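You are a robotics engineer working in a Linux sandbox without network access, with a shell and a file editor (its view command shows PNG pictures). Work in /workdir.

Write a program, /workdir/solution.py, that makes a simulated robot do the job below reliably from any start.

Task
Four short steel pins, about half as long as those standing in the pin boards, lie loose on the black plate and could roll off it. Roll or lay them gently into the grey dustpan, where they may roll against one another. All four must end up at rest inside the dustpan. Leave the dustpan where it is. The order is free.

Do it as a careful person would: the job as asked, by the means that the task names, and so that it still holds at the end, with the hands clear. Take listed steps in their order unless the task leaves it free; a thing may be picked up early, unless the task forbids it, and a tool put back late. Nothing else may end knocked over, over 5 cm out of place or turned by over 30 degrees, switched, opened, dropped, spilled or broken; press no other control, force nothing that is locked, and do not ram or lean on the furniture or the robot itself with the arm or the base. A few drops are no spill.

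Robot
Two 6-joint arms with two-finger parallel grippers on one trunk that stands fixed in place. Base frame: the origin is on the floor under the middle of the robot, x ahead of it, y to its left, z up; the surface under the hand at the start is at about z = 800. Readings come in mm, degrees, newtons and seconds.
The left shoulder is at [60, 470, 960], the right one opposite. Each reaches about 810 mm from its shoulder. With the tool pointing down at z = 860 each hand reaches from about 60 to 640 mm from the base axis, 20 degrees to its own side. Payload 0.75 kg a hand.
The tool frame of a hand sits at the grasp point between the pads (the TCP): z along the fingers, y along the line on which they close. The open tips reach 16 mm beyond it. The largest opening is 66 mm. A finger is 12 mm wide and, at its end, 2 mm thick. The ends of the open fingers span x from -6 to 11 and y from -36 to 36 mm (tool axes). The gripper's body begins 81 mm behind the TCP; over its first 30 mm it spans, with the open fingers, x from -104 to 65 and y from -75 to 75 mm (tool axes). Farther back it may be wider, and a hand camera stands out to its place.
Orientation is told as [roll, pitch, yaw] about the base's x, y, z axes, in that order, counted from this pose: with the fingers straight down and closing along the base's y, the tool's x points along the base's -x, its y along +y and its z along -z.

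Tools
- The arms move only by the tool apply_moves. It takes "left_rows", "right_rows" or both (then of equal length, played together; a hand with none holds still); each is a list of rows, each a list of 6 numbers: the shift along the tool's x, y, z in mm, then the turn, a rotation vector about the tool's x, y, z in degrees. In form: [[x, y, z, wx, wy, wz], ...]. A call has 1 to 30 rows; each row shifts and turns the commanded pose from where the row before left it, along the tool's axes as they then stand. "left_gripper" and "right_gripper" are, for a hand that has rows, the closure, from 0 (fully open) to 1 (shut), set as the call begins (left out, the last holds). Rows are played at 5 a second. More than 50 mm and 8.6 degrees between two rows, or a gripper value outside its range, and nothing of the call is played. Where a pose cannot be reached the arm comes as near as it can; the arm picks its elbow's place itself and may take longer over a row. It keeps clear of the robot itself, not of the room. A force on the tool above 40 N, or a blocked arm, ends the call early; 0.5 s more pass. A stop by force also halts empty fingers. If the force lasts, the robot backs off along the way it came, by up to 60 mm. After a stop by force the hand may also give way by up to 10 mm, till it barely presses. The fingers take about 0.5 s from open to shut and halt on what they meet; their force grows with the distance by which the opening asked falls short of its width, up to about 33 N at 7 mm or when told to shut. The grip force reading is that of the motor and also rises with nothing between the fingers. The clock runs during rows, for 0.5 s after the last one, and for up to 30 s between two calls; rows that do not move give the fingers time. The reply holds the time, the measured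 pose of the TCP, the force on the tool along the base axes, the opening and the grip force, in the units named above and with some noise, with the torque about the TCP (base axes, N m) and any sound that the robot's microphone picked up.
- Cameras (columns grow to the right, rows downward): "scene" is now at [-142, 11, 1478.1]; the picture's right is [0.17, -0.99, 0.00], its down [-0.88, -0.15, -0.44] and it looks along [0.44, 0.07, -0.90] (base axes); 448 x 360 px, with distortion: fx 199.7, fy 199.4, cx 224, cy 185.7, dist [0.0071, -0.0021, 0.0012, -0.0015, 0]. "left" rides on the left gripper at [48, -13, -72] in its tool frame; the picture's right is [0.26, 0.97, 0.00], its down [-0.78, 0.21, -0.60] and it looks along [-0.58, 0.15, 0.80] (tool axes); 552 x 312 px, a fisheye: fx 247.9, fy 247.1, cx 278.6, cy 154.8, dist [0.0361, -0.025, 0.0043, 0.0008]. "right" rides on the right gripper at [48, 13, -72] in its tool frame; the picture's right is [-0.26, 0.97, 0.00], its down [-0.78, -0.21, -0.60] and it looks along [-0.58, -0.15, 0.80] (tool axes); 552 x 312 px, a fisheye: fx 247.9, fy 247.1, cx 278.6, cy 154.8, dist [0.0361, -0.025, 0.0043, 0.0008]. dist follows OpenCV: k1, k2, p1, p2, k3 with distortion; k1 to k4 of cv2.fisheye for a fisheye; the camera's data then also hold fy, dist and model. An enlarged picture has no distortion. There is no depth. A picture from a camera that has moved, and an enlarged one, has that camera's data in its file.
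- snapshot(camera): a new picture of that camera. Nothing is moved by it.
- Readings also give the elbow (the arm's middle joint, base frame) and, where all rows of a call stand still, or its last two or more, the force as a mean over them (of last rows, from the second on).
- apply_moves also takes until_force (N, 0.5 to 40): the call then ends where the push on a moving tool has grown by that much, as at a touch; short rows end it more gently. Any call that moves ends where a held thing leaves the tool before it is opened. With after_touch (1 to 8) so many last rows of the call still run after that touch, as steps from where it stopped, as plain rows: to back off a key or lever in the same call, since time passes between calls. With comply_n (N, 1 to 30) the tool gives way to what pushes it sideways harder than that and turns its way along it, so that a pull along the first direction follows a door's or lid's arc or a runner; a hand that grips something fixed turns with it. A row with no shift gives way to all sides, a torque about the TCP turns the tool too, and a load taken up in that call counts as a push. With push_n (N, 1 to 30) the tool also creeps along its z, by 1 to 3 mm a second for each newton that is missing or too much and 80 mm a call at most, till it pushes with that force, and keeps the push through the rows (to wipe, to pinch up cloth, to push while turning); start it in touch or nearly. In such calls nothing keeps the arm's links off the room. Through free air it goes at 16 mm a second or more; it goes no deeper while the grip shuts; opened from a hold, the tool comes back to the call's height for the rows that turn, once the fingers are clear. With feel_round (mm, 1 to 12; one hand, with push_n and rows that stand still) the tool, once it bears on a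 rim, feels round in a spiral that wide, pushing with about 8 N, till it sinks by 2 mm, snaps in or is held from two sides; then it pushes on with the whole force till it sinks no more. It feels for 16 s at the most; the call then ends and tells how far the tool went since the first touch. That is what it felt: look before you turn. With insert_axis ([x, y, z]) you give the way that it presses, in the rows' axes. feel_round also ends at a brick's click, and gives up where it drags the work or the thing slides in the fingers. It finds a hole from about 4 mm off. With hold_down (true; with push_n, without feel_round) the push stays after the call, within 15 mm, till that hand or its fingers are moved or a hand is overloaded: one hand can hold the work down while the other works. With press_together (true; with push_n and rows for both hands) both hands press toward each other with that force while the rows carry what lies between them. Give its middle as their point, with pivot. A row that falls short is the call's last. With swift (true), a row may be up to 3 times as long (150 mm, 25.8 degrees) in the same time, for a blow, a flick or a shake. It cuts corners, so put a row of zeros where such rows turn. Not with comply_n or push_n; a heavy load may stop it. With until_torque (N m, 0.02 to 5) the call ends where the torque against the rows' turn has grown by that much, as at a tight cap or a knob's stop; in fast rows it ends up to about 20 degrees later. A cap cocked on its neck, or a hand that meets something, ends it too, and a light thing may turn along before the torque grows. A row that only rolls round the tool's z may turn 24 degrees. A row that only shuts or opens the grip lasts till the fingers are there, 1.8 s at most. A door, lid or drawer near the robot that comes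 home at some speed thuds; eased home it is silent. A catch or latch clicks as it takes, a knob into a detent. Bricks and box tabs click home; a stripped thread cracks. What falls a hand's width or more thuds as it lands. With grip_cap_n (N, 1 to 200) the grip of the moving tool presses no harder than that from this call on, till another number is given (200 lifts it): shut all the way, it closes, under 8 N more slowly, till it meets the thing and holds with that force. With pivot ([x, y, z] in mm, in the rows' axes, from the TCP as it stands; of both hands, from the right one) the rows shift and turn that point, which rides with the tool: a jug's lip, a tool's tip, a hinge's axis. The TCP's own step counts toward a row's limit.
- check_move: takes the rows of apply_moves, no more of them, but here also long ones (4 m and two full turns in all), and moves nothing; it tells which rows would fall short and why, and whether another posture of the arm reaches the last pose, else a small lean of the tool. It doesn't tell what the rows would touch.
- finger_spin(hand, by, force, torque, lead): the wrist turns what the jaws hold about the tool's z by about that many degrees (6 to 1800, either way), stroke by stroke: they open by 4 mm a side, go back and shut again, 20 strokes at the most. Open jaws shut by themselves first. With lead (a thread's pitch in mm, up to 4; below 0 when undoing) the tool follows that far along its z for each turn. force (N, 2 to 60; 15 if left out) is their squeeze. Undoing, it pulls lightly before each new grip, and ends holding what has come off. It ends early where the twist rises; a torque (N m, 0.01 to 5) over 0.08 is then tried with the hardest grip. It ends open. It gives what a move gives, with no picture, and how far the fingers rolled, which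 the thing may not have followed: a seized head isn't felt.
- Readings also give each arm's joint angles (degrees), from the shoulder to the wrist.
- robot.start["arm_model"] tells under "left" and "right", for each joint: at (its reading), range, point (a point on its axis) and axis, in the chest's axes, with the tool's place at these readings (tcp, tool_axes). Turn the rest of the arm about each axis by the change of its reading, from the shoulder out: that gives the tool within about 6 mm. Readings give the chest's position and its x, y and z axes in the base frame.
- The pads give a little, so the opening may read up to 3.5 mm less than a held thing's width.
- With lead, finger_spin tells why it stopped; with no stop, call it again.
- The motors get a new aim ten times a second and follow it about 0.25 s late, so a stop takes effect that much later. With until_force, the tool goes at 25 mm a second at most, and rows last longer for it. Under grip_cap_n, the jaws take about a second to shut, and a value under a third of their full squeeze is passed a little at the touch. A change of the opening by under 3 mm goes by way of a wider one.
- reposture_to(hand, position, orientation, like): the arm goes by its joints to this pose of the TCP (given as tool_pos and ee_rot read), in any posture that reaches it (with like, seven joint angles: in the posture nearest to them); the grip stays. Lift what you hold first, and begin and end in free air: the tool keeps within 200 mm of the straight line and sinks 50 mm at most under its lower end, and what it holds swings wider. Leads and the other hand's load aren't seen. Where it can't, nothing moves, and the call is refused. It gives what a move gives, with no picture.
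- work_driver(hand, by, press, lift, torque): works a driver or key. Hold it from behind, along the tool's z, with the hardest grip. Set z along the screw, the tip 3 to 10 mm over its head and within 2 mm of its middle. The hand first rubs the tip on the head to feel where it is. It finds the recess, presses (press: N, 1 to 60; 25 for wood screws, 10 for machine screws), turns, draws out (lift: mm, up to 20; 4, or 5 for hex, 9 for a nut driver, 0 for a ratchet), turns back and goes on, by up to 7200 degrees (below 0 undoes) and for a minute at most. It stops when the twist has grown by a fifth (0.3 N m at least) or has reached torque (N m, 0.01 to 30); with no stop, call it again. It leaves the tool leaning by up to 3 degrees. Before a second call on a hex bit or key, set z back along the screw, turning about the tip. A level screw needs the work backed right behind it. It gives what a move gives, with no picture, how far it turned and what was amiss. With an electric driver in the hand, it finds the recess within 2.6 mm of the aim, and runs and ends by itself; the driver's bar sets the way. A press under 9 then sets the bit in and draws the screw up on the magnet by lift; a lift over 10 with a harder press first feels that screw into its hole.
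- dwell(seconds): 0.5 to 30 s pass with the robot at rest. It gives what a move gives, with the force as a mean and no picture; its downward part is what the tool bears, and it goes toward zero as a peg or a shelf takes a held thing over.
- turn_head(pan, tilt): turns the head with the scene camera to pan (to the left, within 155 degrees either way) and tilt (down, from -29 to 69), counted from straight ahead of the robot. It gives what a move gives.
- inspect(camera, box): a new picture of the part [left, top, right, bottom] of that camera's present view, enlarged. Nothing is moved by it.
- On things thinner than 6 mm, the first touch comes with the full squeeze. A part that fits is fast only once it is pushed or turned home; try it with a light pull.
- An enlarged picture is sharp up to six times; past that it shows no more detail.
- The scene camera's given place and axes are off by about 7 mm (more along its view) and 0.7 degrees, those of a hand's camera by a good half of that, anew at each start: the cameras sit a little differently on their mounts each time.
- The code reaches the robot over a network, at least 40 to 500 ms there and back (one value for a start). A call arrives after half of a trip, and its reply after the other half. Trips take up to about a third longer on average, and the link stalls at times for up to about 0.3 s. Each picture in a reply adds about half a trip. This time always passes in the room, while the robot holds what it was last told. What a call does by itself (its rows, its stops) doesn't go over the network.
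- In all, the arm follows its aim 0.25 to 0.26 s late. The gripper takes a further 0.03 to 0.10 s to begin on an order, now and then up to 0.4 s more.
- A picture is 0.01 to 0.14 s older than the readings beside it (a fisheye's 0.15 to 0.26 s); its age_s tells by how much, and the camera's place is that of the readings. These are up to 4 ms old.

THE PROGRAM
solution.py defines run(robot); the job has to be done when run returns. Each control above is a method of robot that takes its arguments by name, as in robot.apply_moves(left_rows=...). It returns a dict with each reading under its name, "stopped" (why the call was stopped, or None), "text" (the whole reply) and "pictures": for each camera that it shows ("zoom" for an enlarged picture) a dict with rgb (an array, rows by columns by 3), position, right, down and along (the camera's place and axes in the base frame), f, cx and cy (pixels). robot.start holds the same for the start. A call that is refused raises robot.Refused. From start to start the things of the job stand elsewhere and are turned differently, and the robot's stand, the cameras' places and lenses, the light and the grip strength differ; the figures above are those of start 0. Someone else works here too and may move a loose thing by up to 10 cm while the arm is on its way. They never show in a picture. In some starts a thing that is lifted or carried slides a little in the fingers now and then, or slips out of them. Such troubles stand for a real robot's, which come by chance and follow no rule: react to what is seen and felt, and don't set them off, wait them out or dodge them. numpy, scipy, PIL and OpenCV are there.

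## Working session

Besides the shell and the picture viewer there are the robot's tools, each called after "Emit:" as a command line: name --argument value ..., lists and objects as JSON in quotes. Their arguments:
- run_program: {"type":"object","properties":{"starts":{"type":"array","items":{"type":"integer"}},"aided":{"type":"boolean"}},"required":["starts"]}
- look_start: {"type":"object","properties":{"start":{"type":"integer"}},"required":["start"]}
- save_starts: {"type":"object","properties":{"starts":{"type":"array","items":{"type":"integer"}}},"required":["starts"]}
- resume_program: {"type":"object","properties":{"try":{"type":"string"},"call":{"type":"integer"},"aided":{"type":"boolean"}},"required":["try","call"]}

Start 0 reads:
time: 0.0
left_tool_pos: [278.3, 81.7, 1075.6]
left_ee_rot: [0.6, 0.3, -0.1]
left_wrist_force: [-0.3, -0.3, -0.7]
left_ft_torque: [0.01, -0.02, 0.01]
left_grip_width: 65.8
left_grasp_force: 0.0
left_joint angles: [60.7, 18.6, 0.0, 61.8, 0.0, 100.3, 60.5]
left_elbow: [133.7, 338.4, 1225.6]
right_tool_pos: [270.0, -107.3, 1077.8]
right_ee_rot: [-0.5, 0.2, 0.0]
right_wrist_force: [-0.8, 0.0, -1.4]
right_ft_torque: [0.01, 0.03, 0.01]
right_grip_width: 66.0
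right_grasp_force: 0.0
right_joint angles: [60.0, 12.6, 0.0, 70.1, 0.0, 97.9, 59.9]
right_elbow: [121.4, -362.4, 1241.1]
chest position: [0.1, -0.0, 960.0]
chest axes: [[1.0, -0.0002, 0.0], [0.0002, 1.0, 0.0], [0.0, 0.0, 1.0]]
head pan, tilt: [9.6, 63.7]
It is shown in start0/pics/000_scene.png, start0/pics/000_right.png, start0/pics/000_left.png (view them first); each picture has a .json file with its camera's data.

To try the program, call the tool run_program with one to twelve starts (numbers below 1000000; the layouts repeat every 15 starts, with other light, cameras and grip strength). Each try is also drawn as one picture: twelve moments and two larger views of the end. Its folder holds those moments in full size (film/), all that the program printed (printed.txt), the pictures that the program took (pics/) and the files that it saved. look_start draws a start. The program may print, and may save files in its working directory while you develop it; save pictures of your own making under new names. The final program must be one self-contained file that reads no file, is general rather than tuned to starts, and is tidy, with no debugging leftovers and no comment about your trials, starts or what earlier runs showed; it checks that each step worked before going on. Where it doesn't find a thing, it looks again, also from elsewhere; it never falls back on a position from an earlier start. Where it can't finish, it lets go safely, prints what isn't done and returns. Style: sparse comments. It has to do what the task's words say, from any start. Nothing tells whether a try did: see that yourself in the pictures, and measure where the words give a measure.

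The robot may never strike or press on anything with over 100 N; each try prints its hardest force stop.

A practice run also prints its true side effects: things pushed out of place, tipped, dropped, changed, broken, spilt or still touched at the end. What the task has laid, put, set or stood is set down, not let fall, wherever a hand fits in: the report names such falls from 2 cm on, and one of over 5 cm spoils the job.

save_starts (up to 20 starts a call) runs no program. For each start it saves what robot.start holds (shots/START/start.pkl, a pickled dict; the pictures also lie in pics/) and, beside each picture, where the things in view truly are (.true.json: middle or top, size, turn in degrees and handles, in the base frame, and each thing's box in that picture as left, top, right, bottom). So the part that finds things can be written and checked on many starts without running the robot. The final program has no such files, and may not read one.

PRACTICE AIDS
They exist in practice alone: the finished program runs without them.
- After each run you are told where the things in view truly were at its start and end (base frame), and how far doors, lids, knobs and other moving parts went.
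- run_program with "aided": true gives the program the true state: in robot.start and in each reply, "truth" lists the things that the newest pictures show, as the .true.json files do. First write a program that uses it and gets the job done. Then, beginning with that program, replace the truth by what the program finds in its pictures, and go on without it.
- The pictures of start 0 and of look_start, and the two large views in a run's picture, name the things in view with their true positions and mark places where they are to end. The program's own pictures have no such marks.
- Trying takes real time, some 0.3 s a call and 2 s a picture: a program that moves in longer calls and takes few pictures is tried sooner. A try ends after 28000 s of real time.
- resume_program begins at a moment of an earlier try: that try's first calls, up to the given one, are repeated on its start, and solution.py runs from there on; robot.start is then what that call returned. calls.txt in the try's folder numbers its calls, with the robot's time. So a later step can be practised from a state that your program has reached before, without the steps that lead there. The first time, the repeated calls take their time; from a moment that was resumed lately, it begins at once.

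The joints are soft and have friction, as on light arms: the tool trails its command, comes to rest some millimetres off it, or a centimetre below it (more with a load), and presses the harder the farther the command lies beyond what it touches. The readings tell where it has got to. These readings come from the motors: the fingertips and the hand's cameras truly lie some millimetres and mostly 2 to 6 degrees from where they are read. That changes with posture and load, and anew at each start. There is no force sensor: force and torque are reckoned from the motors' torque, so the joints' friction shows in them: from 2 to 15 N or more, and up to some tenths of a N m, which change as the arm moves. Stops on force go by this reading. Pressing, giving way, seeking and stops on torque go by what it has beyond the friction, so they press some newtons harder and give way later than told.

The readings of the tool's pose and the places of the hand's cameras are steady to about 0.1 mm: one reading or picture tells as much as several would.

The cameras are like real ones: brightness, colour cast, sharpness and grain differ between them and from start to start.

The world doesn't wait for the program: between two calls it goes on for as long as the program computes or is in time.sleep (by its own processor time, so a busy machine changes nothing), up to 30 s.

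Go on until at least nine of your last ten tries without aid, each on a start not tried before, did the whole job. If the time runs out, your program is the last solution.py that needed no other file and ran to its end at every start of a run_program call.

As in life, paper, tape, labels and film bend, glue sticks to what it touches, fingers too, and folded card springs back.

```bash
cd /workdir; ls -laR . | head -50; cat start0/pics/*.json; nproc; free -g; python3 -c "import cv2,scipy,numpy;print(cv2.__version__,scipy.__version__,numpy.__version__)"
```

```text
.:
total 16
drwxr-xr-x  4 agent agent 4096 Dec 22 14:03 .
drwxr-xr-x 22 root  root  4096 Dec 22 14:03 ..
drwxr-xr-x  2 agent agent 4096 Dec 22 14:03 pics
drwxr-xr-x  3 agent agent 4096 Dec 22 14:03 start0

./pics:
total 8
drwxr-xr-x 2 agent agent 4096 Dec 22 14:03 .
drwxr-xr-x 4 agent agent 4096 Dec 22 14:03 ..

./start0:
total 12
drwxr-xr-x 3 agent agent 4096 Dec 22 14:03 .
drwxr-xr-x 4 agent agent 4096 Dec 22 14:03 ..
drwxr-xr-x 2 agent agent 4096 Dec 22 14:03 pics

./start0/pics:
total 692
drwxr-xr-x 2 agent agent   4096 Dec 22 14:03 .
drwxr-xr-x 3 agent agent   4096 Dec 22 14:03 ..
-rw-r--r-- 1 agent agent    270 Jan  1  1970 000_left.json
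-rw-r--r-- 1 agent agent 228208 Jan  1  1970 000_left.png
-rw-r--r-- 1 agent agent    270 Jan  1  1970 000_right.json
-rw-r--r-- 1 agent agent 228777 Jan  1  1970 000_right.png
-rw-r--r-- 1 agent agent    275 Jan  1  1970 000_scene.json
-rw-r--r-- 1 agent agent 227546 Jan  1  1970 000_scene.png
{"position": [230.3, 68.0, 1149.5], "right": [-0.2528, 0.9675, 0.0118], "down": [0.7799, 0.1965, 0.5944], "along": [0.5726, 0.1594, -0.8041], "f": 247.9, "cx": 278.6, "cy": 154.8, "fy": 247.1, "dist": [0.0361, -0.025, 0.0043, 0.0008], "model": "fisheye", "age_s": 0.153}{"position": [221.2, -93.8, 1150.0], "right": [0.257, 0.9664, -0.01], "down": [0.7784, -0.2008, 0.5948], "along": [0.5727, -0.1606, -0.8039], "f": 247.9, "cx": 278.6, "cy": 154.8, "fy": 247.1, "dist": [0.0361, -0.025, 0.0043, 0.0008], "model": "fisheye", "age_s": 0.244}{"position": [-142.0, 11.0, 1478.1], "right": [0.1661, -0.9861, 0.0], "down": [-0.8841, -0.1489, -0.4429], "along": [0.4368, 0.0736, -0.8966], "f": 199.7, "cx": 224.0, "cy": 185.7, "fy": 199.4, "dist": [0.0071, -0.0021, 0.0012, -0.0015, 0], "model": "radial", "age_s": 0.045}2
               total        used        free      shared  buff/cache   available
Mem:               3           0           3           0           0           3
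Swap:              0           0           0
4.12.0 1.16.1 2.3.5
```

View /workdir/start0/pics/000_scene.png

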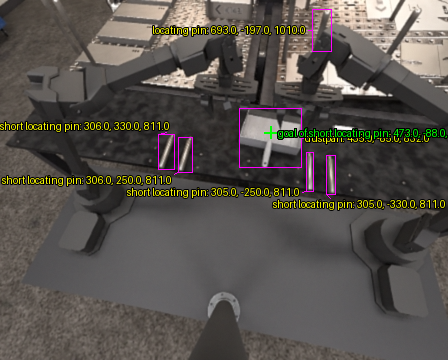

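View /workdir/start0/pics/000_right.png

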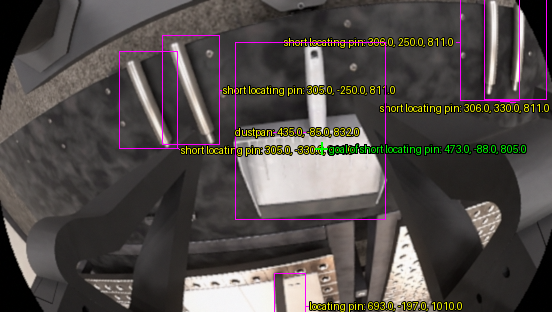

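View /workdir/start0/pics/000_left.png

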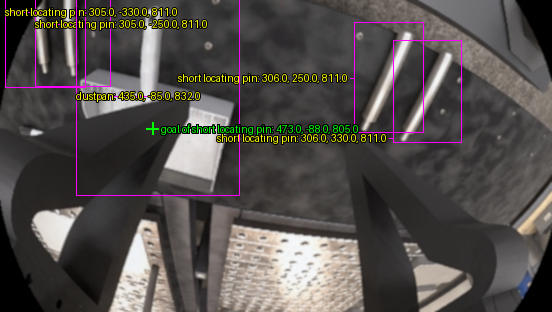

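Emit:
save_starts --starts '[0,1,2,3,4,5,6,7,8,9,10,11,12,13,14]'

```text
shots/0: start.pkl, pics/000_scene.true.json, pics/000_right.true.json, pics/000_left.true.json
shots/1: start.pkl, pics/000_scene.true.json, pics/000_right.true.json, pics/000_left.true.json
shots/2: start.pkl, pics/000_scene.true.json, pics/000_right.true.json, pics/000_left.true.json
shots/3: start.pkl, pics/000_scene.true.json, pics/000_right.true.json, pics/000_left.true.json
shots/4: start.pkl, pics/000_scene.true.json, pics/000_right.true.json, pics/000_left.true.json
shots/5: start.pkl, pics/000_scene.true.json, pics/000_right.true.json, pics/000_left.true.json
shots/6: start.pkl, pics/000_scene.true.json, pics/000_right.true.json, pics/000_left.true.json
shots/7: start.pkl, pics/000_scene.true.json, pics/000_right.true.json, pics/000_left.true.json
shots/8: start.pkl, pics/000_scene.true.json, pics/000_right.true.json, pics/000_left.true.json
shots/9: start.pkl, pics/000_scene.true.json, pics/000_right.true.json, pics/000_left.true.json
shots/10: start.pkl, pics/000_scene.true.json, pics/000_right.true.json, pics/000_left.true.json
shots/11: start.pkl, pics/000_scene.true.json, pics/000_right.true.json, pics/000_left.true.json
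shots/12: start.pkl, pics/000_scene.true.json, pics/000_right.true.json, pics/000_left.true.json
shots/13: start.pkl, pics/000_scene.true.json, pics/000_right.true.json, pics/000_left.true.json
shots/14: start.pkl, pics/000_scene.true.json, pics/000_right.true.json, pics/000_left.true.json
```

Emit:
look_start --start 1

```text
time: 0.0
left_tool_pos: [262.4, 123.8, 1096.7]
left_ee_rot: [0.5, 0.3, -0.1]
left_wrist_force: [-1.0, 0.4, 0.5]
left_ft_torque: [0.05, 0.02, -0.05]
left_grip_width: 65.9
left_grasp_force: 0.2
left_joint angles: [59.7, 9.3, 0.0, 71.1, 0.1, 100.2, 59.5]
left_elbow: [114.4, 378.7, 1246.0]
right_tool_pos: [269.7, -105.5, 1097.2]
right_ee_rot: [-0.6, 0.3, -0.1]
right_wrist_force: [0.0, -1.1, 0.1]
right_ft_torque: [0.03, -0.02, 0.0]
right_grip_width: 66.1
right_grasp_force: 0.1
right_joint angles: [60.1, 13.7, 0.0, 64.8, 0.0, 102.2, 60.1]
right_elbow: [123.9, -359.3, 1237.2]
chest position: [-0.0, 0.1, 960.0]
chest axes: [[1.0, -0.0002, 0.0], [0.0002, 1.0, 0.0], [0.0, 0.0, 1.0]]
head pan, tilt: [0.7, 43.9]
pictures: runs/002_start1/pics/000_scene.png, runs/002_start1/pics/000_right.png, runs/002_start1/pics/000_left.png
```

```bash
cd /workdir; ls -R shots/0; cat shots/0/pics/000_scene.true.json; echo; python3 -c "
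import pickle
d=pickle.load(open('shots/0/start.pkl','rb'))
for k,v in d.items():
    if k=='pictures':
        for c,p in v.items(): print(c,{a:(b if a!='rgb' else b.shape) for a,b in p.items()})
    else: print(k,repr(v))
"
python3 - <<'E'
import json
for s in range(15):
    seen={}
    print('start',s)
    for c in ['scene','left','right']:
        t=json.load(open(f'/workdir/shots/{s}/pics/000_{c}.true.json'))
        if c=='scene': 
            for o in (t if isinstance(t,list) else t.get('things',t)):
                print('  ',o)
E
```

```text
shots/0:
pics
start.pkl

shots/0/pics:
000_left.json
000_left.png
000_left.true.json
000_right.json
000_right.png
000_right.true.json
000_scene.json
000_scene.png
000_scene.true.json
{"time_s": 0.0, "things": [{"name": "short locating pin", "centre": [306.0, 250.0, 811.0], "size": [22.0, 22.0, 169.0], "yaw": -90.0, "tilt": 90, "foot_top_z": [800.0, 822.0], "box": [178, 137, 192, 172]}, {"name": "dustpan", "top": [473.0, -88.0, 805.0], "size": [143.0, 202.0], "yaw": -5.0}, {"name": "short locating pin", "centre": [305.0, -250.0, 811.0], "size": [22.0, 22.0, 169.0], "yaw": -90.0, "tilt": 90, "foot_top_z": [800.0, 822.0], "box": [306, 152, 313, 191]}, {"name": "short locating pin", "centre": [306.0, 330.0, 811.0], "size": [22.0, 22.0, 169.0], "yaw": -90.0, "tilt": 90, "foot_top_z": [800.0, 822.0], "box": [158, 134, 174, 169]}, {"name": "short locating pin", "centre": [305.0, -330.0, 811.0], "size": [22.0, 22.0, 169.0], "yaw": -90.0, "tilt": 90, "foot_top_z": [800.0, 822.0], "box": [326, 155, 335, 194]}, {"name": "dustpan", "centre": [435.0, -85.0, 832.0], "size": [343.0, 245.0, 64.0], "yaw": -5.0, "tilt": 0, "foot_top_z": [800.0, 864.0], "handles": [[317.0, -74.0, 849.0]], "box": [239, 108, 301, 167]}, {"name": "locating pin",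 "centre": [693.0, -197.0, 1010.0], "size": [22.0, 22.0, 319.0], "yaw": -90.0, "tilt": 10, "foot_top_z": [850.0, 1170.0], "box": [312, 9, 331, 51]}]}
stopped None
text 'time: 0.0\nleft_tool_pos: [278.3, 81.7, 1075.6]\nleft_ee_rot: [0.6, 0.3, -0.1]\nleft_wrist_force: [-0.3, -0.3, -0.7]\nleft_ft_torque: [0.01, -0.02, 0.01]\nleft_grip_width: 65.8\nleft_grasp_force: 0.0\nleft_joint angles: [60.7, 18.6, 0.0, 61.8, 0.0, 100.3, 60.5]\nleft_elbow: [133.7, 338.4, 1225.6]\nright_tool_pos: [270.0, -107.3, 1077.8]\nright_ee_rot: [-0.5, 0.2, 0.0]\nright_wrist_force: [-0.8, 0.0, -1.4]\nright_ft_torque: [0.01, 0.03, 0.01]\nright_grip_width: 66.0\nright_grasp_force: 0.0\nright_joint angles: [60.0, 12.6, 0.0, 70.1, 0.0, 97.9, 59.9]\nright_elbow: [121.4, -362.4, 1241.1]\nchest position: [0.1, -0.0, 960.0]\nchest axes: [[1.0, -0.0002, 0.0], [0.0002, 1.0, 0.0], [0.0, 0.0, 1.0]]\nhead pan, tilt: [9.6, 63.7]'
time 0.0
left_tool_pos [278.3, 81.7, 1075.6]
left_ee_rot [0.6, 0.3, -0.1]
left_wrist_force [-0.3, -0.3, -0.7]
left_ft_torque [0.01, -0.02, 0.01]
left_grip_width 65.8
left_grasp_force 0.0
left_joint angles [60.7, 18.6, 0.0, 61.8, 0.0, 100.3, 60.5]
left_elbow [133.7, 338.4, 1225.6]
right_tool_pos [270.0, -107.3, 1077.8]
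right_ee_rot [-0.5, 0.2, 0.0]
right_wrist_force [-0.8, 0.0, -1.4]
right_ft_torque [0.01, 0.03, 0.01]
right_grip_width 66.0
right_grasp_force 0.0
right_joint angles [60.0, 12.6, 0.0, 70.1, 0.0, 97.9, 59.9]
right_elbow [121.4, -362.4, 1241.1]
chest position [0.1, -0.0, 960.0]
chest axes [[1.0, -0.0002, 0.0], [0.0002, 1.0, 0.0], [0.0, 0.0, 1.0]]
head pan, tilt [9.6, 63.7]
scene {'position': array([-142. ,   11. , 1478.1]), 'right': array([ 0.1661, -0.9861,  0.    ]), 'down': array([-0.8841, -0.1489, -0.4429]), 'along': array([ 0.4368,  0.0736, -0.8966]), 'f': 199.7, 'cx': 224.0, 'cy': 185.7, 'fy': 199.4, 'dist': array([ 0.0071, -0.0021,  0.0012, -0.0015,  0.    ]), 'model': 'radial', 'age_s': 0.045, 'rgb': (360, 448, 3)}
right {'position': array([ 221.2,  -93.8, 1150. ]), 'right': array([ 0.257 ,  0.9664, -0.01  ]), 'down': array([ 0.7784, -0.2008,  0.5948]), 'along': array([ 0.5727, -0.1606, -0.8039]), 'f': 247.9, 'cx': 278.6, 'cy': 154.8, 'fy': 247.1, 'dist': array([ 0.0361, -0.025 ,  0.0043,  0.0008]), 'model': 'fisheye', 'age_s': 0.244, 'rgb': (312, 552, 3)}
left {'position': array([ 230.3,   68. , 1149.5]), 'right': array([-0.2528,  0.9675,  0.0118]), 'down': array([0.7799, 0.1965, 0.5944]), 'along': array([ 0.5726,  0.1594, -0.8041]), 'f': 247.9, 'cx': 278.6, 'cy': 154.8, 'fy': 247.1, 'dist': array([ 0.0361, -0.025 ,  0.0043,  0.0008]), 'model': 'fisheye', 'age_s': 0.153, 'rgb': (312, 552, 3)}
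arm_model {'left': {'at': [60.65, 18.6, 0.0, 61.76, 0.03, 100.33, 60.49], 'range': [[-175.0, 175.0], [-104.0, 70.0], [0.0, 0.0], [2.0, 178.0], [-175.0, 175.0], [-105.0, 126.0], [-175.0, 175.0]], 'point': [[60.0, 470.0, -48.0], [60.0, 470.0, 0.0], [60.0, 470.0, 0.0], [134.6, 337.4, 265.3], [231.2, 165.5, 298.8], [279.5, 79.6, 315.6], [278.9, 80.6, 210.8]], 'axis': [[0.0, 0.0, -1.0], [0.8717, 0.4901, 0.0], [0.0, 0.0, 0.0], [0.8717, 0.4901, 0.0], [-0.4832, 0.8594, -0.1674], [0.8717, 0.49, -0.0005], [0.0063, -0.0102, 0.9999]], 'slides': [False, False, False, False, False, False, False], 'tcp': [278.3, 81.6, 115.8], 'tool_axes': [[-1.0, 0.0021, 0.0055], [0.0021, 0.9999, 0.0102], [-0.0055, 0.0102, -0.9999]]}, 'right': {'at': [59.97, 12.64, 0.0, 70.07, -0.02, 97.89, 59.91], 'range': [[-175.0, 175.0], [-104.0, 70.0], [0.0, 0.0], [2.0, 178.0], [-175.0, 175.0], [-105.0, 126.0], [-175.0, 175.0]], 'point': [[60.0, -470.0, -48.1], [60.0, -470.0, 0.0], [60.0, -470.0, 0.0], [121.9, -362.8, 279.7], [221.2, -191.1, 305.1], [270.9, -105.2, 317.7], [270.3, -106.2, 213.0]], 'axis': [[0.0, 0.0, 1.0], [-0.8658, 0.5004, 0.0], [0.0, 0.0, 0.0], [-0.8658, 0.5004, 0.0], [0.4964, 0.8588, 0.1268], [-0.8658, 0.5005, -0.0003], [-0.0051, -0.0093, -0.9999]], 'slides': [False, False, False, False, False, False, False], 'tcp': [269.9, -107.1, 118.0], 'tool_axes': [[-1.0, -0.0003, 0.0043], [-0.0003, 1.0, -0.0093], [-0.0043, -0.0093, -0.9999]]}}
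start 0
   {'name': 'short locating pin', 'centre': [306.0, 250.0, 811.0], 'size': [22.0, 22.0, 169.0], 'yaw': -90.0, 'tilt': 90, 'foot_top_z': [800.0, 822.0], 'box': [178, 137, 192, 172]}
   {'name': 'dustpan', 'top': [473.0, -88.0, 805.0], 'size': [143.0, 202.0], 'yaw': -5.0}
   {'name': 'short locating pin', 'centre': [305.0, -250.0, 811.0], 'size': [22.0, 22.0, 169.0], 'yaw': -90.0, 'tilt': 90, 'foot_top_z': [800.0, 822.0], 'box': [306, 152, 313, 191]}
   {'name': 'short locating pin', 'centre': [306.0, 330.0, 811.0], 'size': [22.0, 22.0, 169.0], 'yaw': -90.0, 'tilt': 90, 'foot_top_z': [800.0, 822.0], 'box': [158, 134, 174, 169]}
   {'name': 'short locating pin', 'centre': [305.0, -330.0, 811.0], 'size': [22.0, 22.0, 169.0], 'yaw': -90.0, 'tilt': 90, 'foot_top_z': [800.0, 822.0], 'box': [326, 155, 335, 194]}
   {'name': 'dustpan', 'centre': [435.0, -85.0, 832.0], 'size': [343.0, 245.0, 64.0], 'yaw': -5.0, 'tilt': 0, 'foot_top_z': [800.0, 864.0], 'handles': [[317.0, -74.0, 849.0]], 'box': [239, 108, 301, 167]}
   {'name': 'locating pin', 'centre': [693.0, -197.0, 1010.0], 'size': [22.0, 22.0, 319.0], 'yaw': -90.0, 'tilt': 10, 'foot_top_z': [850.0, 1170.0], 'box': [312, 9, 331, 51]}
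start 1
   {'name': 'short locating pin', 'centre': [356.0, 300.0, 811.0], 'size': [22.0, 22.0, 169.0], 'yaw': -90.0, 'tilt': 90, 'foot_top_z': [800.0, 822.0], 'box': [139, 210, 155, 248]}
   {'name': 'dustpan', 'top': [420.0, -5.0, 805.0], 'size': [143.0, 202.0], 'yaw': 167.0}
   {'name': 'short locating pin', 'centre': [355.0, -200.0, 811.0], 'size': [22.0, 22.0, 169.0], 'yaw': -90.0, 'tilt': 90, 'foot_top_z': [800.0, 822.0], 'box': [273, 212, 285, 251]}
   {'name': 'short locating pin', 'centre': [356.0, 380.0, 811.0], 'size': [22.0, 22.0, 169.0], 'yaw': -90.0, 'tilt': 90, 'foot_top_z': [800.0, 822.0], 'box': [118, 210, 137, 249]}
   {'name': 'short locating pin', 'centre': [355.0, -280.0, 811.0], 'size': [22.0, 22.0, 169.0], 'yaw': -90.0, 'tilt': 90, 'foot_top_z': [800.0, 822.0], 'box': [293, 212, 307, 252]}
   {'name': 'dustpan', 'centre': [457.0, -13.0, 832.0], 'size': [343.0, 245.0, 64.0], 'yaw': 167.0, 'tilt': 0, 'foot_top_z': [800.0, 864.0], 'handles': [[573.0, -41.0, 849.0]], 'box': [188, 175, 262, 253]}
start 2
   {'name': 'short locating pin', 'centre': [356.0, 200.0, 811.0], 'size': [22.0, 22.0, 169.0], 'yaw': -90.0, 'tilt': 90, 'foot_top_z': [800.0, 822.0], 'box': [147, 162, 153, 197]}
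   {'name': 'dustpan', 'top': [551.0, -114.0, 805.0], 'size': [143.0, 202.0], 'yaw': 1.0}
   {'name': 'short locating pin', 'centre': [356.0, -300.0, 811.0], 'size': [22.0, 22.0, 169.0], 'yaw': -90.0, 'tilt': 90, 'foot_top_z': [800.0, 822.0], 'box': [254, 146, 268, 176]}
   {'name': 'short locating pin', 'centre': [356.0, 280.0, 811.0], 'size': [22.0, 22.0, 169.0], 'yaw': -90.0, 'tilt': 90, 'foot_top_z': [800.0, 822.0], 'box': [127, 166, 134, 200]}
   {'name': 'short locating pin', 'centre': [356.0, -380.0, 811.0], 'size': [22.0, 22.0, 169.0], 'yaw': -90.0, 'tilt': 90, 'foot_top_z': [800.0, 822.0], 'box': [270, 143, 286, 172]}
   {'name': 'dustpan', 'centre': [513.0, -115.0, 832.0], 'size': [343.0, 245.0, 64.0], 'yaw': 1.0, 'tilt': 0, 'foot_top_z': [800.0, 864.0], 'handles': [[395.0, -116.0, 849.0]], 'box': [187, 117, 241, 163]}
   {'name': 'locating pin', 'centre': [743.0, -247.0, 1010.0], 'size': [22.0, 22.0, 319.0], 'yaw': -90.0, 'tilt': 10, 'foot_top_z': [850.0, 1170.0], 'box': [227, 32, 234, 97]}
   {'name': 'marker pen', 'centre': [600.0, -470.0, 809.0], 'size': [135.0, 20.0, 18.0], 'yaw': -90.0, 'tilt': 0, 'foot_top_z': [800.0, 818.0], 'box': [264, 117, 289, 123]}
start 3
   {'name': 'short locating pin', 'centre': [406.0, 250.0, 811.0], 'size': [22.0, 22.0, 169.0], 'yaw': -90.0, 'tilt': 90, 'foot_top_z': [800.0, 822.0], 'box': [128, 213, 141, 256]}
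   {'name': 'dustpan', 'top': [575.0, -26.0, 805.0], 'size': [143.0, 202.0], 'yaw': -82.0}
   {'name': 'short locating pin', 'centre': [405.0, -250.0, 811.0], 'size': [22.0, 22.0, 169.0], 'yaw': -90.0, 'tilt': 90, 'foot_top_z': [800.0, 822.0], 'box': [269, 201, 286, 240]}
   {'name': 'short locating pin', 'centre': [406.0, 330.0, 811.0], 'size': [22.0, 22.0, 169.0], 'yaw': -90.0, 'tilt': 90, 'foot_top_z': [800.0, 822.0], 'box': [102, 215, 119, 259]}
   {'name': 'short locating pin', 'centre': [405.0, -330.0, 811.0], 'size': [22.0, 22.0, 169.0], 'yaw': -90.0, 'tilt': 90, 'foot_top_z': [800.0, 822.0], 'box': [289, 199, 309, 237]}
   {'name': 'dustpan', 'centre': [570.0, 11.0, 832.0], 'size': [343.0, 245.0, 64.0], 'yaw': -82.0, 'tilt': 0, 'foot_top_z': [800.0, 864.0], 'handles': [[553.0, 129.0, 849.0]], 'box': [156, 167, 252, 220]}
start 4
   {'name': 'short locating pin', 'centre': [306.0, 300.0, 811.0], 'size': [22.0, 22.0, 169.0], 'yaw': -90.0, 'tilt': 90, 'foot_top_z': [800.0, 822.0], 'box': [138, 197, 154, 238]}
   {'name': 'dustpan', 'top': [365.0, 140.0, 805.0], 'size': [143.0, 202.0], 'yaw': 179.0}
   {'name': 'short locating pin', 'centre': [306.0, -200.0, 811.0], 'size': [22.0, 22.0, 169.0], 'yaw': -90.0, 'tilt': 90, 'foot_top_z': [800.0, 822.0], 'box': [277, 199, 289, 240]}
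   {'name': 'short locating pin', 'centre': [306.0, 380.0, 811.0], 'size': [22.0, 22.0, 169.0], 'yaw': -90.0, 'tilt': 90, 'foot_top_z': [800.0, 822.0], 'box': [114, 196, 134, 237]}
   {'name': 'short locating pin', 'centre': [306.0, -280.0, 811.0], 'size': [22.0, 22.0, 169.0], 'yaw': -90.0, 'tilt': 90, 'foot_top_z': [800.0, 822.0], 'box': [297, 199, 312, 240]}
   {'name': 'dustpan', 'centre': [403.0, 139.0, 832.0], 'size': [343.0, 245.0, 64.0], 'yaw': 179.0, 'tilt': 0, 'foot_top_z': [800.0, 864.0], 'handles': [[521.0, 138.0, 849.0]], 'box': [153, 159, 224, 237]}
   {'name': 'locating pin', 'centre': [693.0, -147.0, 1010.0], 'size': [22.0, 22.0, 319.0], 'yaw': -90.0, 'tilt': 10, 'foot_top_z': [850.0, 1170.0], 'box': [261, 74, 270, 138]}
start 5
   {'name': 'short locating pin', 'centre': [406.0, 300.0, 811.0], 'size': [22.0, 22.0, 169.0], 'yaw': -90.0, 'tilt': 90, 'foot_top_z': [800.0, 822.0], 'box': [190, 135, 206, 163]}
   {'name': 'dustpan', 'top': [469.0, 3.0, 805.0], 'size': [143.0, 202.0], 'yaw': -144.0}
   {'name': 'short locating pin', 'centre': [406.0, -200.0, 811.0], 'size': [22.0, 22.0, 169.0], 'yaw': -90.0, 'tilt': 90, 'foot_top_z': [800.0, 822.0], 'box': [306, 157, 314, 190]}
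   {'name': 'short locating pin', 'centre': [406.0, 380.0, 811.0], 'size': [22.0, 22.0, 169.0], 'yaw': -90.0, 'tilt': 90, 'foot_top_z': [800.0, 822.0], 'box': [173, 132, 190, 160]}
   {'name': 'short locating pin', 'centre': [406.0, -280.0, 811.0], 'size': [22.0, 22.0, 169.0], 'yaw': -90.0, 'tilt': 90, 'foot_top_z': [800.0, 822.0], 'box': [326, 160, 333, 194]}
   {'name': 'dustpan', 'centre': [500.0, 25.0, 832.0], 'size': [343.0, 245.0, 64.0], 'yaw': -144.0, 'tilt': 0, 'foot_top_z': [800.0, 864.0], 'handles': [[595.0, 95.0, 849.0]], 'box': [233, 114, 303, 184]}
start 6
   {'name': 'short locating pin', 'centre': [406.0, 300.0, 811.0], 'size': [22.0, 22.0, 169.0], 'yaw': -90.0, 'tilt': 90, 'foot_top_z': [800.0, 822.0], 'box': [154, 205, 172, 244]}
   {'name': 'dustpan', 'top': [480.0, 86.0, 805.0], 'size': [143.0, 202.0], 'yaw': 162.0}
   {'name': 'short locating pin', 'centre': [406.0, -200.0, 811.0], 'size': [22.0, 22.0, 169.0], 'yaw': -90.0, 'tilt': 90, 'foot_top_z': [800.0, 822.0], 'box': [302, 218, 313, 262]}
   {'name': 'short locating pin', 'centre': [406.0, 380.0, 811.0], 'size': [22.0, 22.0, 169.0], 'yaw': -90.0, 'tilt': 90, 'foot_top_z': [800.0, 822.0], 'box': [130, 203, 152, 242]}
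   {'name': 'short locating pin', 'centre': [406.0, -280.0, 811.0], 'size': [22.0, 22.0, 169.0], 'yaw': -90.0, 'tilt': 90, 'foot_top_z': [800.0, 822.0], 'box': [324, 221, 340, 265]}
   {'name': 'dustpan', 'centre': [516.0, 74.0, 832.0], 'size': [343.0, 245.0, 64.0], 'yaw': 162.0, 'tilt': 0, 'foot_top_z': [800.0, 864.0], 'handles': [[629.0, 38.0, 849.0]], 'box': [180, 172, 265, 256]}
start 7
   {'name': 'short locating pin', 'centre': [356.0, 250.0, 811.0], 'size': [22.0, 22.0, 169.0], 'yaw': -90.0, 'tilt': 90, 'foot_top_z': [800.0, 822.0], 'box': [173, 198, 189, 235]}
   {'name': 'dustpan', 'top': [556.0, 57.0, 805.0], 'size': [143.0, 202.0], 'yaw': 87.0}
   {'name': 'short locating pin', 'centre': [355.0, -250.0, 811.0], 'size': [22.0, 22.0, 169.0], 'yaw': -90.0, 'tilt': 90, 'foot_top_z': [800.0, 822.0], 'box': [306, 213, 317, 254]}
   {'name': 'short locating pin', 'centre': [356.0, 330.0, 811.0], 'size': [22.0, 22.0, 169.0], 'yaw': -90.0, 'tilt': 90, 'foot_top_z': [800.0, 822.0], 'box': [152, 197, 171, 232]}
   {'name': 'short locating pin', 'centre': [355.0, -330.0, 811.0], 'size': [22.0, 22.0, 169.0], 'yaw': -90.0, 'tilt': 90, 'foot_top_z': [800.0, 822.0], 'box': [327, 216, 342, 258]}
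   {'name': 'dustpan', 'centre': [554.0, 19.0, 832.0], 'size': [343.0, 245.0, 64.0], 'yaw': 87.0, 'tilt': 0, 'foot_top_z': [800.0, 864.0], 'handles': [[547.0, -99.0, 849.0]], 'box': [201, 163, 282, 211]}
start 8
   {'name': 'short locating pin', 'centre': [356.0, 250.0, 811.0], 'size': [22.0, 22.0, 169.0], 'yaw': -90.0, 'tilt': 90, 'foot_top_z': [800.0, 822.0], 'box': [140, 222, 156, 265]}
   {'name': 'dustpan', 'top': [536.0, 17.0, 805.0], 'size': [143.0, 202.0], 'yaw': -27.0}
   {'name': 'short locating pin', 'centre': [356.0, -250.0, 811.0], 'size': [22.0, 22.0, 169.0], 'yaw': -90.0, 'tilt': 90, 'foot_top_z': [800.0, 822.0], 'box': [287, 220, 303, 263]}
   {'name': 'short locating pin', 'centre': [356.0, 330.0, 811.0], 'size': [22.0, 22.0, 169.0], 'yaw': -90.0, 'tilt': 90, 'foot_top_z': [800.0, 822.0], 'box': [115, 222, 134, 266]}
   {'name': 'short locating pin', 'centre': [356.0, -330.0, 811.0], 'size': [22.0, 22.0, 169.0], 'yaw': -90.0, 'tilt': 90, 'foot_top_z': [800.0, 822.0], 'box': [308, 220, 328, 263]}
   {'name': 'dustpan', 'centre': [503.0, 35.0, 832.0], 'size': [343.0, 245.0, 64.0], 'yaw': -27.0, 'tilt': 0, 'foot_top_z': [800.0, 864.0], 'handles': [[397.0, 89.0, 849.0]], 'box': [180, 177, 254, 236]}
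   {'name': 'locating pin', 'centre': [743.0, -197.0, 1010.0], 'size': [22.0, 22.0, 319.0], 'yaw': -90.0, 'tilt': 10, 'foot_top_z': [850.0, 1170.0], 'box': [266, 96, 274, 133]}
start 9
   {'name': 'short locating pin', 'centre': [356.0, 250.0, 811.0], 'size': [22.0, 22.0, 169.0], 'yaw': -90.0, 'tilt': 90, 'foot_top_z': [800.0, 822.0], 'box': [176, 151, 188, 183]}
   {'name': 'dustpan', 'top': [458.0, 66.0, 805.0], 'size': [143.0, 202.0], 'yaw': 171.0}
   {'name': 'short locating pin', 'centre': [356.0, -250.0, 811.0], 'size': [22.0, 22.0, 169.0], 'yaw': -90.0, 'tilt': 90, 'foot_top_z': [800.0, 822.0], 'box': [294, 157, 303, 192]}
   {'name': 'short locating pin', 'centre': [356.0, 330.0, 811.0], 'size': [22.0, 22.0, 169.0], 'yaw': -90.0, 'tilt': 90, 'foot_top_z': [800.0, 822.0], 'box': [157, 149, 171, 182]}
   {'name': 'short locating pin', 'centre': [356.0, -330.0, 811.0], 'size': [22.0, 22.0, 169.0], 'yaw': -90.0, 'tilt': 90, 'foot_top_z': [800.0, 822.0], 'box': [313, 157, 324, 192]}
   {'name': 'dustpan', 'centre': [495.0, 60.0, 832.0], 'size': [343.0, 245.0, 64.0], 'yaw': 171.0, 'tilt': 0, 'foot_top_z': [800.0, 864.0], 'handles': [[612.0, 42.0, 849.0]], 'box': [192, 113, 256, 181]}
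start 10
   {'name': 'short locating pin', 'centre': [406.0, 250.0, 811.0], 'size': [22.0, 22.0, 169.0], 'yaw': -90.0, 'tilt': 90, 'foot_top_z': [800.0, 822.0], 'box': [159, 157, 172, 196]}
   {'name': 'dustpan', 'top': [533.0, -38.0, 805.0], 'size': [143.0, 202.0], 'yaw': -105.0}
   {'name': 'short locating pin', 'centre': [405.0, -250.0, 811.0], 'size': [22.0, 22.0, 169.0], 'yaw': -90.0, 'tilt': 90, 'foot_top_z': [800.0, 822.0], 'box': [298, 162, 311, 201]}
   {'name': 'short locating pin', 'centre': [406.0, 330.0, 811.0], 'size': [22.0, 22.0, 169.0], 'yaw': -90.0, 'tilt': 90, 'foot_top_z': [800.0, 822.0], 'box': [136, 157, 151, 195]}
   {'name': 'short locating pin', 'centre': [405.0, -330.0, 811.0], 'size': [22.0, 22.0, 169.0], 'yaw': -90.0, 'tilt': 90, 'foot_top_z': [800.0, 822.0], 'box': [320, 162, 334, 202]}
   {'name': 'dustpan', 'centre': [543.0, -1.0, 832.0], 'size': [343.0, 245.0, 64.0], 'yaw': -105.0, 'tilt': 0, 'foot_top_z': [800.0, 864.0], 'handles': [[574.0, 113.0, 849.0]], 'box': [195, 122, 280, 186]}
start 11
   {'name': 'short locating pin', 'centre': [406.0, 250.0, 811.0], 'size': [22.0, 22.0, 169.0], 'yaw': -90.0, 'tilt': 90, 'foot_top_z': [800.0, 822.0], 'box': [125, 180, 136, 220]}
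   {'name': 'dustpan', 'top': [555.0, 3.0, 805.0], 'size': [143.0, 202.0], 'yaw': -95.0}
   {'name': 'short locating pin', 'centre': [406.0, -250.0, 811.0], 'size': [22.0, 22.0, 169.0], 'yaw': -90.0, 'tilt': 90, 'foot_top_z': [800.0, 822.0], 'box': [262, 167, 278, 204]}
   {'name': 'short locating pin', 'centre': [406.0, 330.0, 811.0], 'size': [22.0, 22.0, 169.0], 'yaw': -90.0, 'tilt': 90, 'foot_top_z': [800.0, 822.0], 'box': [100, 182, 114, 223]}
   {'name': 'short locating pin', 'centre': [406.0, -330.0, 811.0], 'size': [22.0, 22.0, 169.0], 'yaw': -90.0, 'tilt': 90, 'foot_top_z': [800.0, 822.0], 'box': [282, 165, 301, 202]}
   {'name': 'dustpan', 'centre': [558.0, 41.0, 832.0], 'size': [343.0, 245.0, 64.0], 'yaw': -95.0, 'tilt': 0, 'foot_top_z': [800.0, 864.0], 'handles': [[567.0, 159.0, 849.0]], 'box': [143, 136, 234, 188]}
start 12
   {'name': 'short locating pin', 'centre': [356.0, 200.0, 811.0], 'size': [22.0, 22.0, 169.0], 'yaw': -90.0, 'tilt': 90, 'foot_top_z': [800.0, 822.0], 'box': [145, 149, 152, 188]}
   {'name': 'dustpan', 'top': [458.0, -45.0, 805.0], 'size': [143.0, 202.0], 'yaw': 22.0}
   {'name': 'short locating pin', 'centre': [356.0, -300.0, 811.0], 'size': [22.0, 22.0, 169.0], 'yaw': -90.0, 'tilt': 90, 'foot_top_z': [800.0, 822.0], 'box': [271, 133, 287, 169]}
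   {'name': 'short locating pin', 'centre': [356.0, 280.0, 811.0], 'size': [22.0, 22.0, 169.0], 'yaw': -90.0, 'tilt': 90, 'foot_top_z': [800.0, 822.0], 'box': [122, 152, 130, 192]}
   {'name': 'short locating pin', 'centre': [356.0, -380.0, 811.0], 'size': [22.0, 22.0, 169.0], 'yaw': -90.0, 'tilt': 90, 'foot_top_z': [800.0, 822.0], 'box': [290, 131, 307, 166]}
   {'name': 'dustpan', 'centre': [423.0, -59.0, 832.0], 'size': [343.0, 245.0, 64.0], 'yaw': 22.0, 'tilt': 0, 'foot_top_z': [800.0, 864.0], 'handles': [[313.0, -103.0, 849.0]], 'box': [170, 110, 247, 170]}
start 13
   {'name': 'short locating pin', 'centre': [306.0, 200.0, 811.0], 'size': [22.0, 22.0, 169.0], 'yaw': -90.0, 'tilt': 90, 'foot_top_z': [800.0, 822.0], 'box': [129, 175, 137, 222]}
   {'name': 'dustpan', 'top': [346.0, -108.0, 805.0], 'size': [143.0, 202.0], 'yaw': 169.0}
   {'name': 'short locating pin', 'centre': [305.0, -300.0, 811.0], 'size': [22.0, 22.0, 169.0], 'yaw': -90.0, 'tilt': 90, 'foot_top_z': [800.0, 822.0], 'box': [272, 150, 293, 191]}
   {'name': 'short locating pin', 'centre': [306.0, 280.0, 811.0], 'size': [22.0, 22.0, 169.0], 'yaw': -90.0, 'tilt': 90, 'foot_top_z': [800.0, 822.0], 'box': [102, 180, 111, 228]}
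   {'name': 'short locating pin', 'centre': [305.0, -380.0, 811.0], 'size': [22.0, 22.0, 169.0], 'yaw': -90.0, 'tilt': 90, 'foot_top_z': [800.0, 822.0], 'box': [293, 146, 316, 187]}
   {'name': 'dustpan', 'centre': [383.0, -115.0, 832.0], 'size': [343.0, 245.0, 64.0], 'yaw': 169.0, 'tilt': 0, 'foot_top_z': [800.0, 864.0], 'handles': [[499.0, -137.0, 849.0]], 'box': [187, 118, 264, 207]}
   {'name': 'locating pin', 'centre': [693.0, -247.0, 1010.0], 'size': [22.0, 22.0, 319.0], 'yaw': -90.0, 'tilt': 10, 'foot_top_z': [850.0, 1170.0], 'box': [236, 2, 244, 85]}
start 14
   {'name': 'short locating pin', 'centre': [356.0, 250.0, 811.0], 'size': [22.0, 22.0, 169.0], 'yaw': -90.0, 'tilt': 90, 'foot_top_z': [800.0, 822.0], 'box': [138, 182, 149, 222]}
   {'name': 'dustpan', 'top': [507.0, 10.0, 805.0], 'size': [143.0, 202.0], 'yaw': -6.0}
   {'name': 'short locating pin', 'centre': [355.0, -250.0, 811.0], 'size': [22.0, 22.0, 169.0], 'yaw': -90.0, 'tilt': 90, 'foot_top_z': [800.0, 822.0], 'box': [270, 174, 284, 212]}
   {'name': 'short locating pin', 'centre': [356.0, 330.0, 811.0], 'size': [22.0, 22.0, 169.0], 'yaw': -90.0, 'tilt': 90, 'foot_top_z': [800.0, 822.0], 'box': [114, 184, 128, 224]}
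   {'name': 'short locating pin', 'centre': [355.0, -330.0, 811.0], 'size': [22.0, 22.0, 169.0], 'yaw': -90.0, 'tilt': 90, 'foot_top_z': [800.0, 822.0], 'box': [290, 172, 306, 210]}
   {'name': 'dustpan', 'centre': [469.0, 14.0, 832.0], 'size': [343.0, 245.0, 64.0], 'yaw': -6.0, 'tilt': 0, 'foot_top_z': [800.0, 864.0], 'handles': [[351.0, 25.0, 849.0]], 'box': [173, 147, 237, 203]}
   {'name': 'locating pin', 'centre': [743.0, -197.0, 1010.0], 'size': [22.0, 22.0, 319.0], 'yaw': -90.0, 'tilt': 10, 'foot_top_z': [850.0, 1170.0], 'box': [248, 51, 255, 117]}
```

View /workdir/runs/002_start1/pics/000_scene.png

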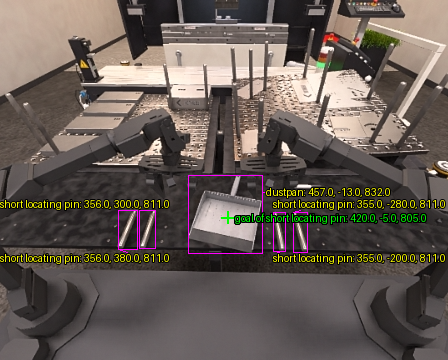

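```bash
cd /workdir; mkdir -p dev; cat > dev/mont.py <<'E'
import sys,cv2,numpy as np
def mont(ims,cols,out,scale=1.0):
    ims=[cv2.resize(i,None,fx=scale,fy=scale,interpolation=cv2.INTER_CUBIC if scale>1 else cv2.INTER_AREA) if scale!=1 else i for i in ims]
    h=max(i.shape[0] for i in ims);w=max(i.shape[1] for i in ims)
    rows=(len(ims)+cols-1)//cols
    M=np.zeros((rows*h,cols*w,3),np.uint8)
    for k,i in enumerate(ims):
        if i.ndim==2: i=cv2.cvtColor(i,cv2.COLOR_GRAY2BGR)
        M[k//cols*h:k//cols*h+i.shape[0],k%cols*w:k%cols*w+i.shape[1]]=i
    cv2.imwrite(out,M)
if __name__=='__main__':
    mont([cv2.imread(f) for f in sys.argv[4:]],int(sys.argv[2]),sys.argv[1],float(sys.argv[3]))
E
python3 dev/mont.py dev/m1.png 4 1 $(for s in $(seq 0 14); do echo shots/$s/pics/000_scene.png; done)
python3 dev/mont.py dev/m2.png 3 1 $(for s in $(seq 0 14); do echo shots/$s/pics/000_right.png; done)
```

```text
(no output)
```

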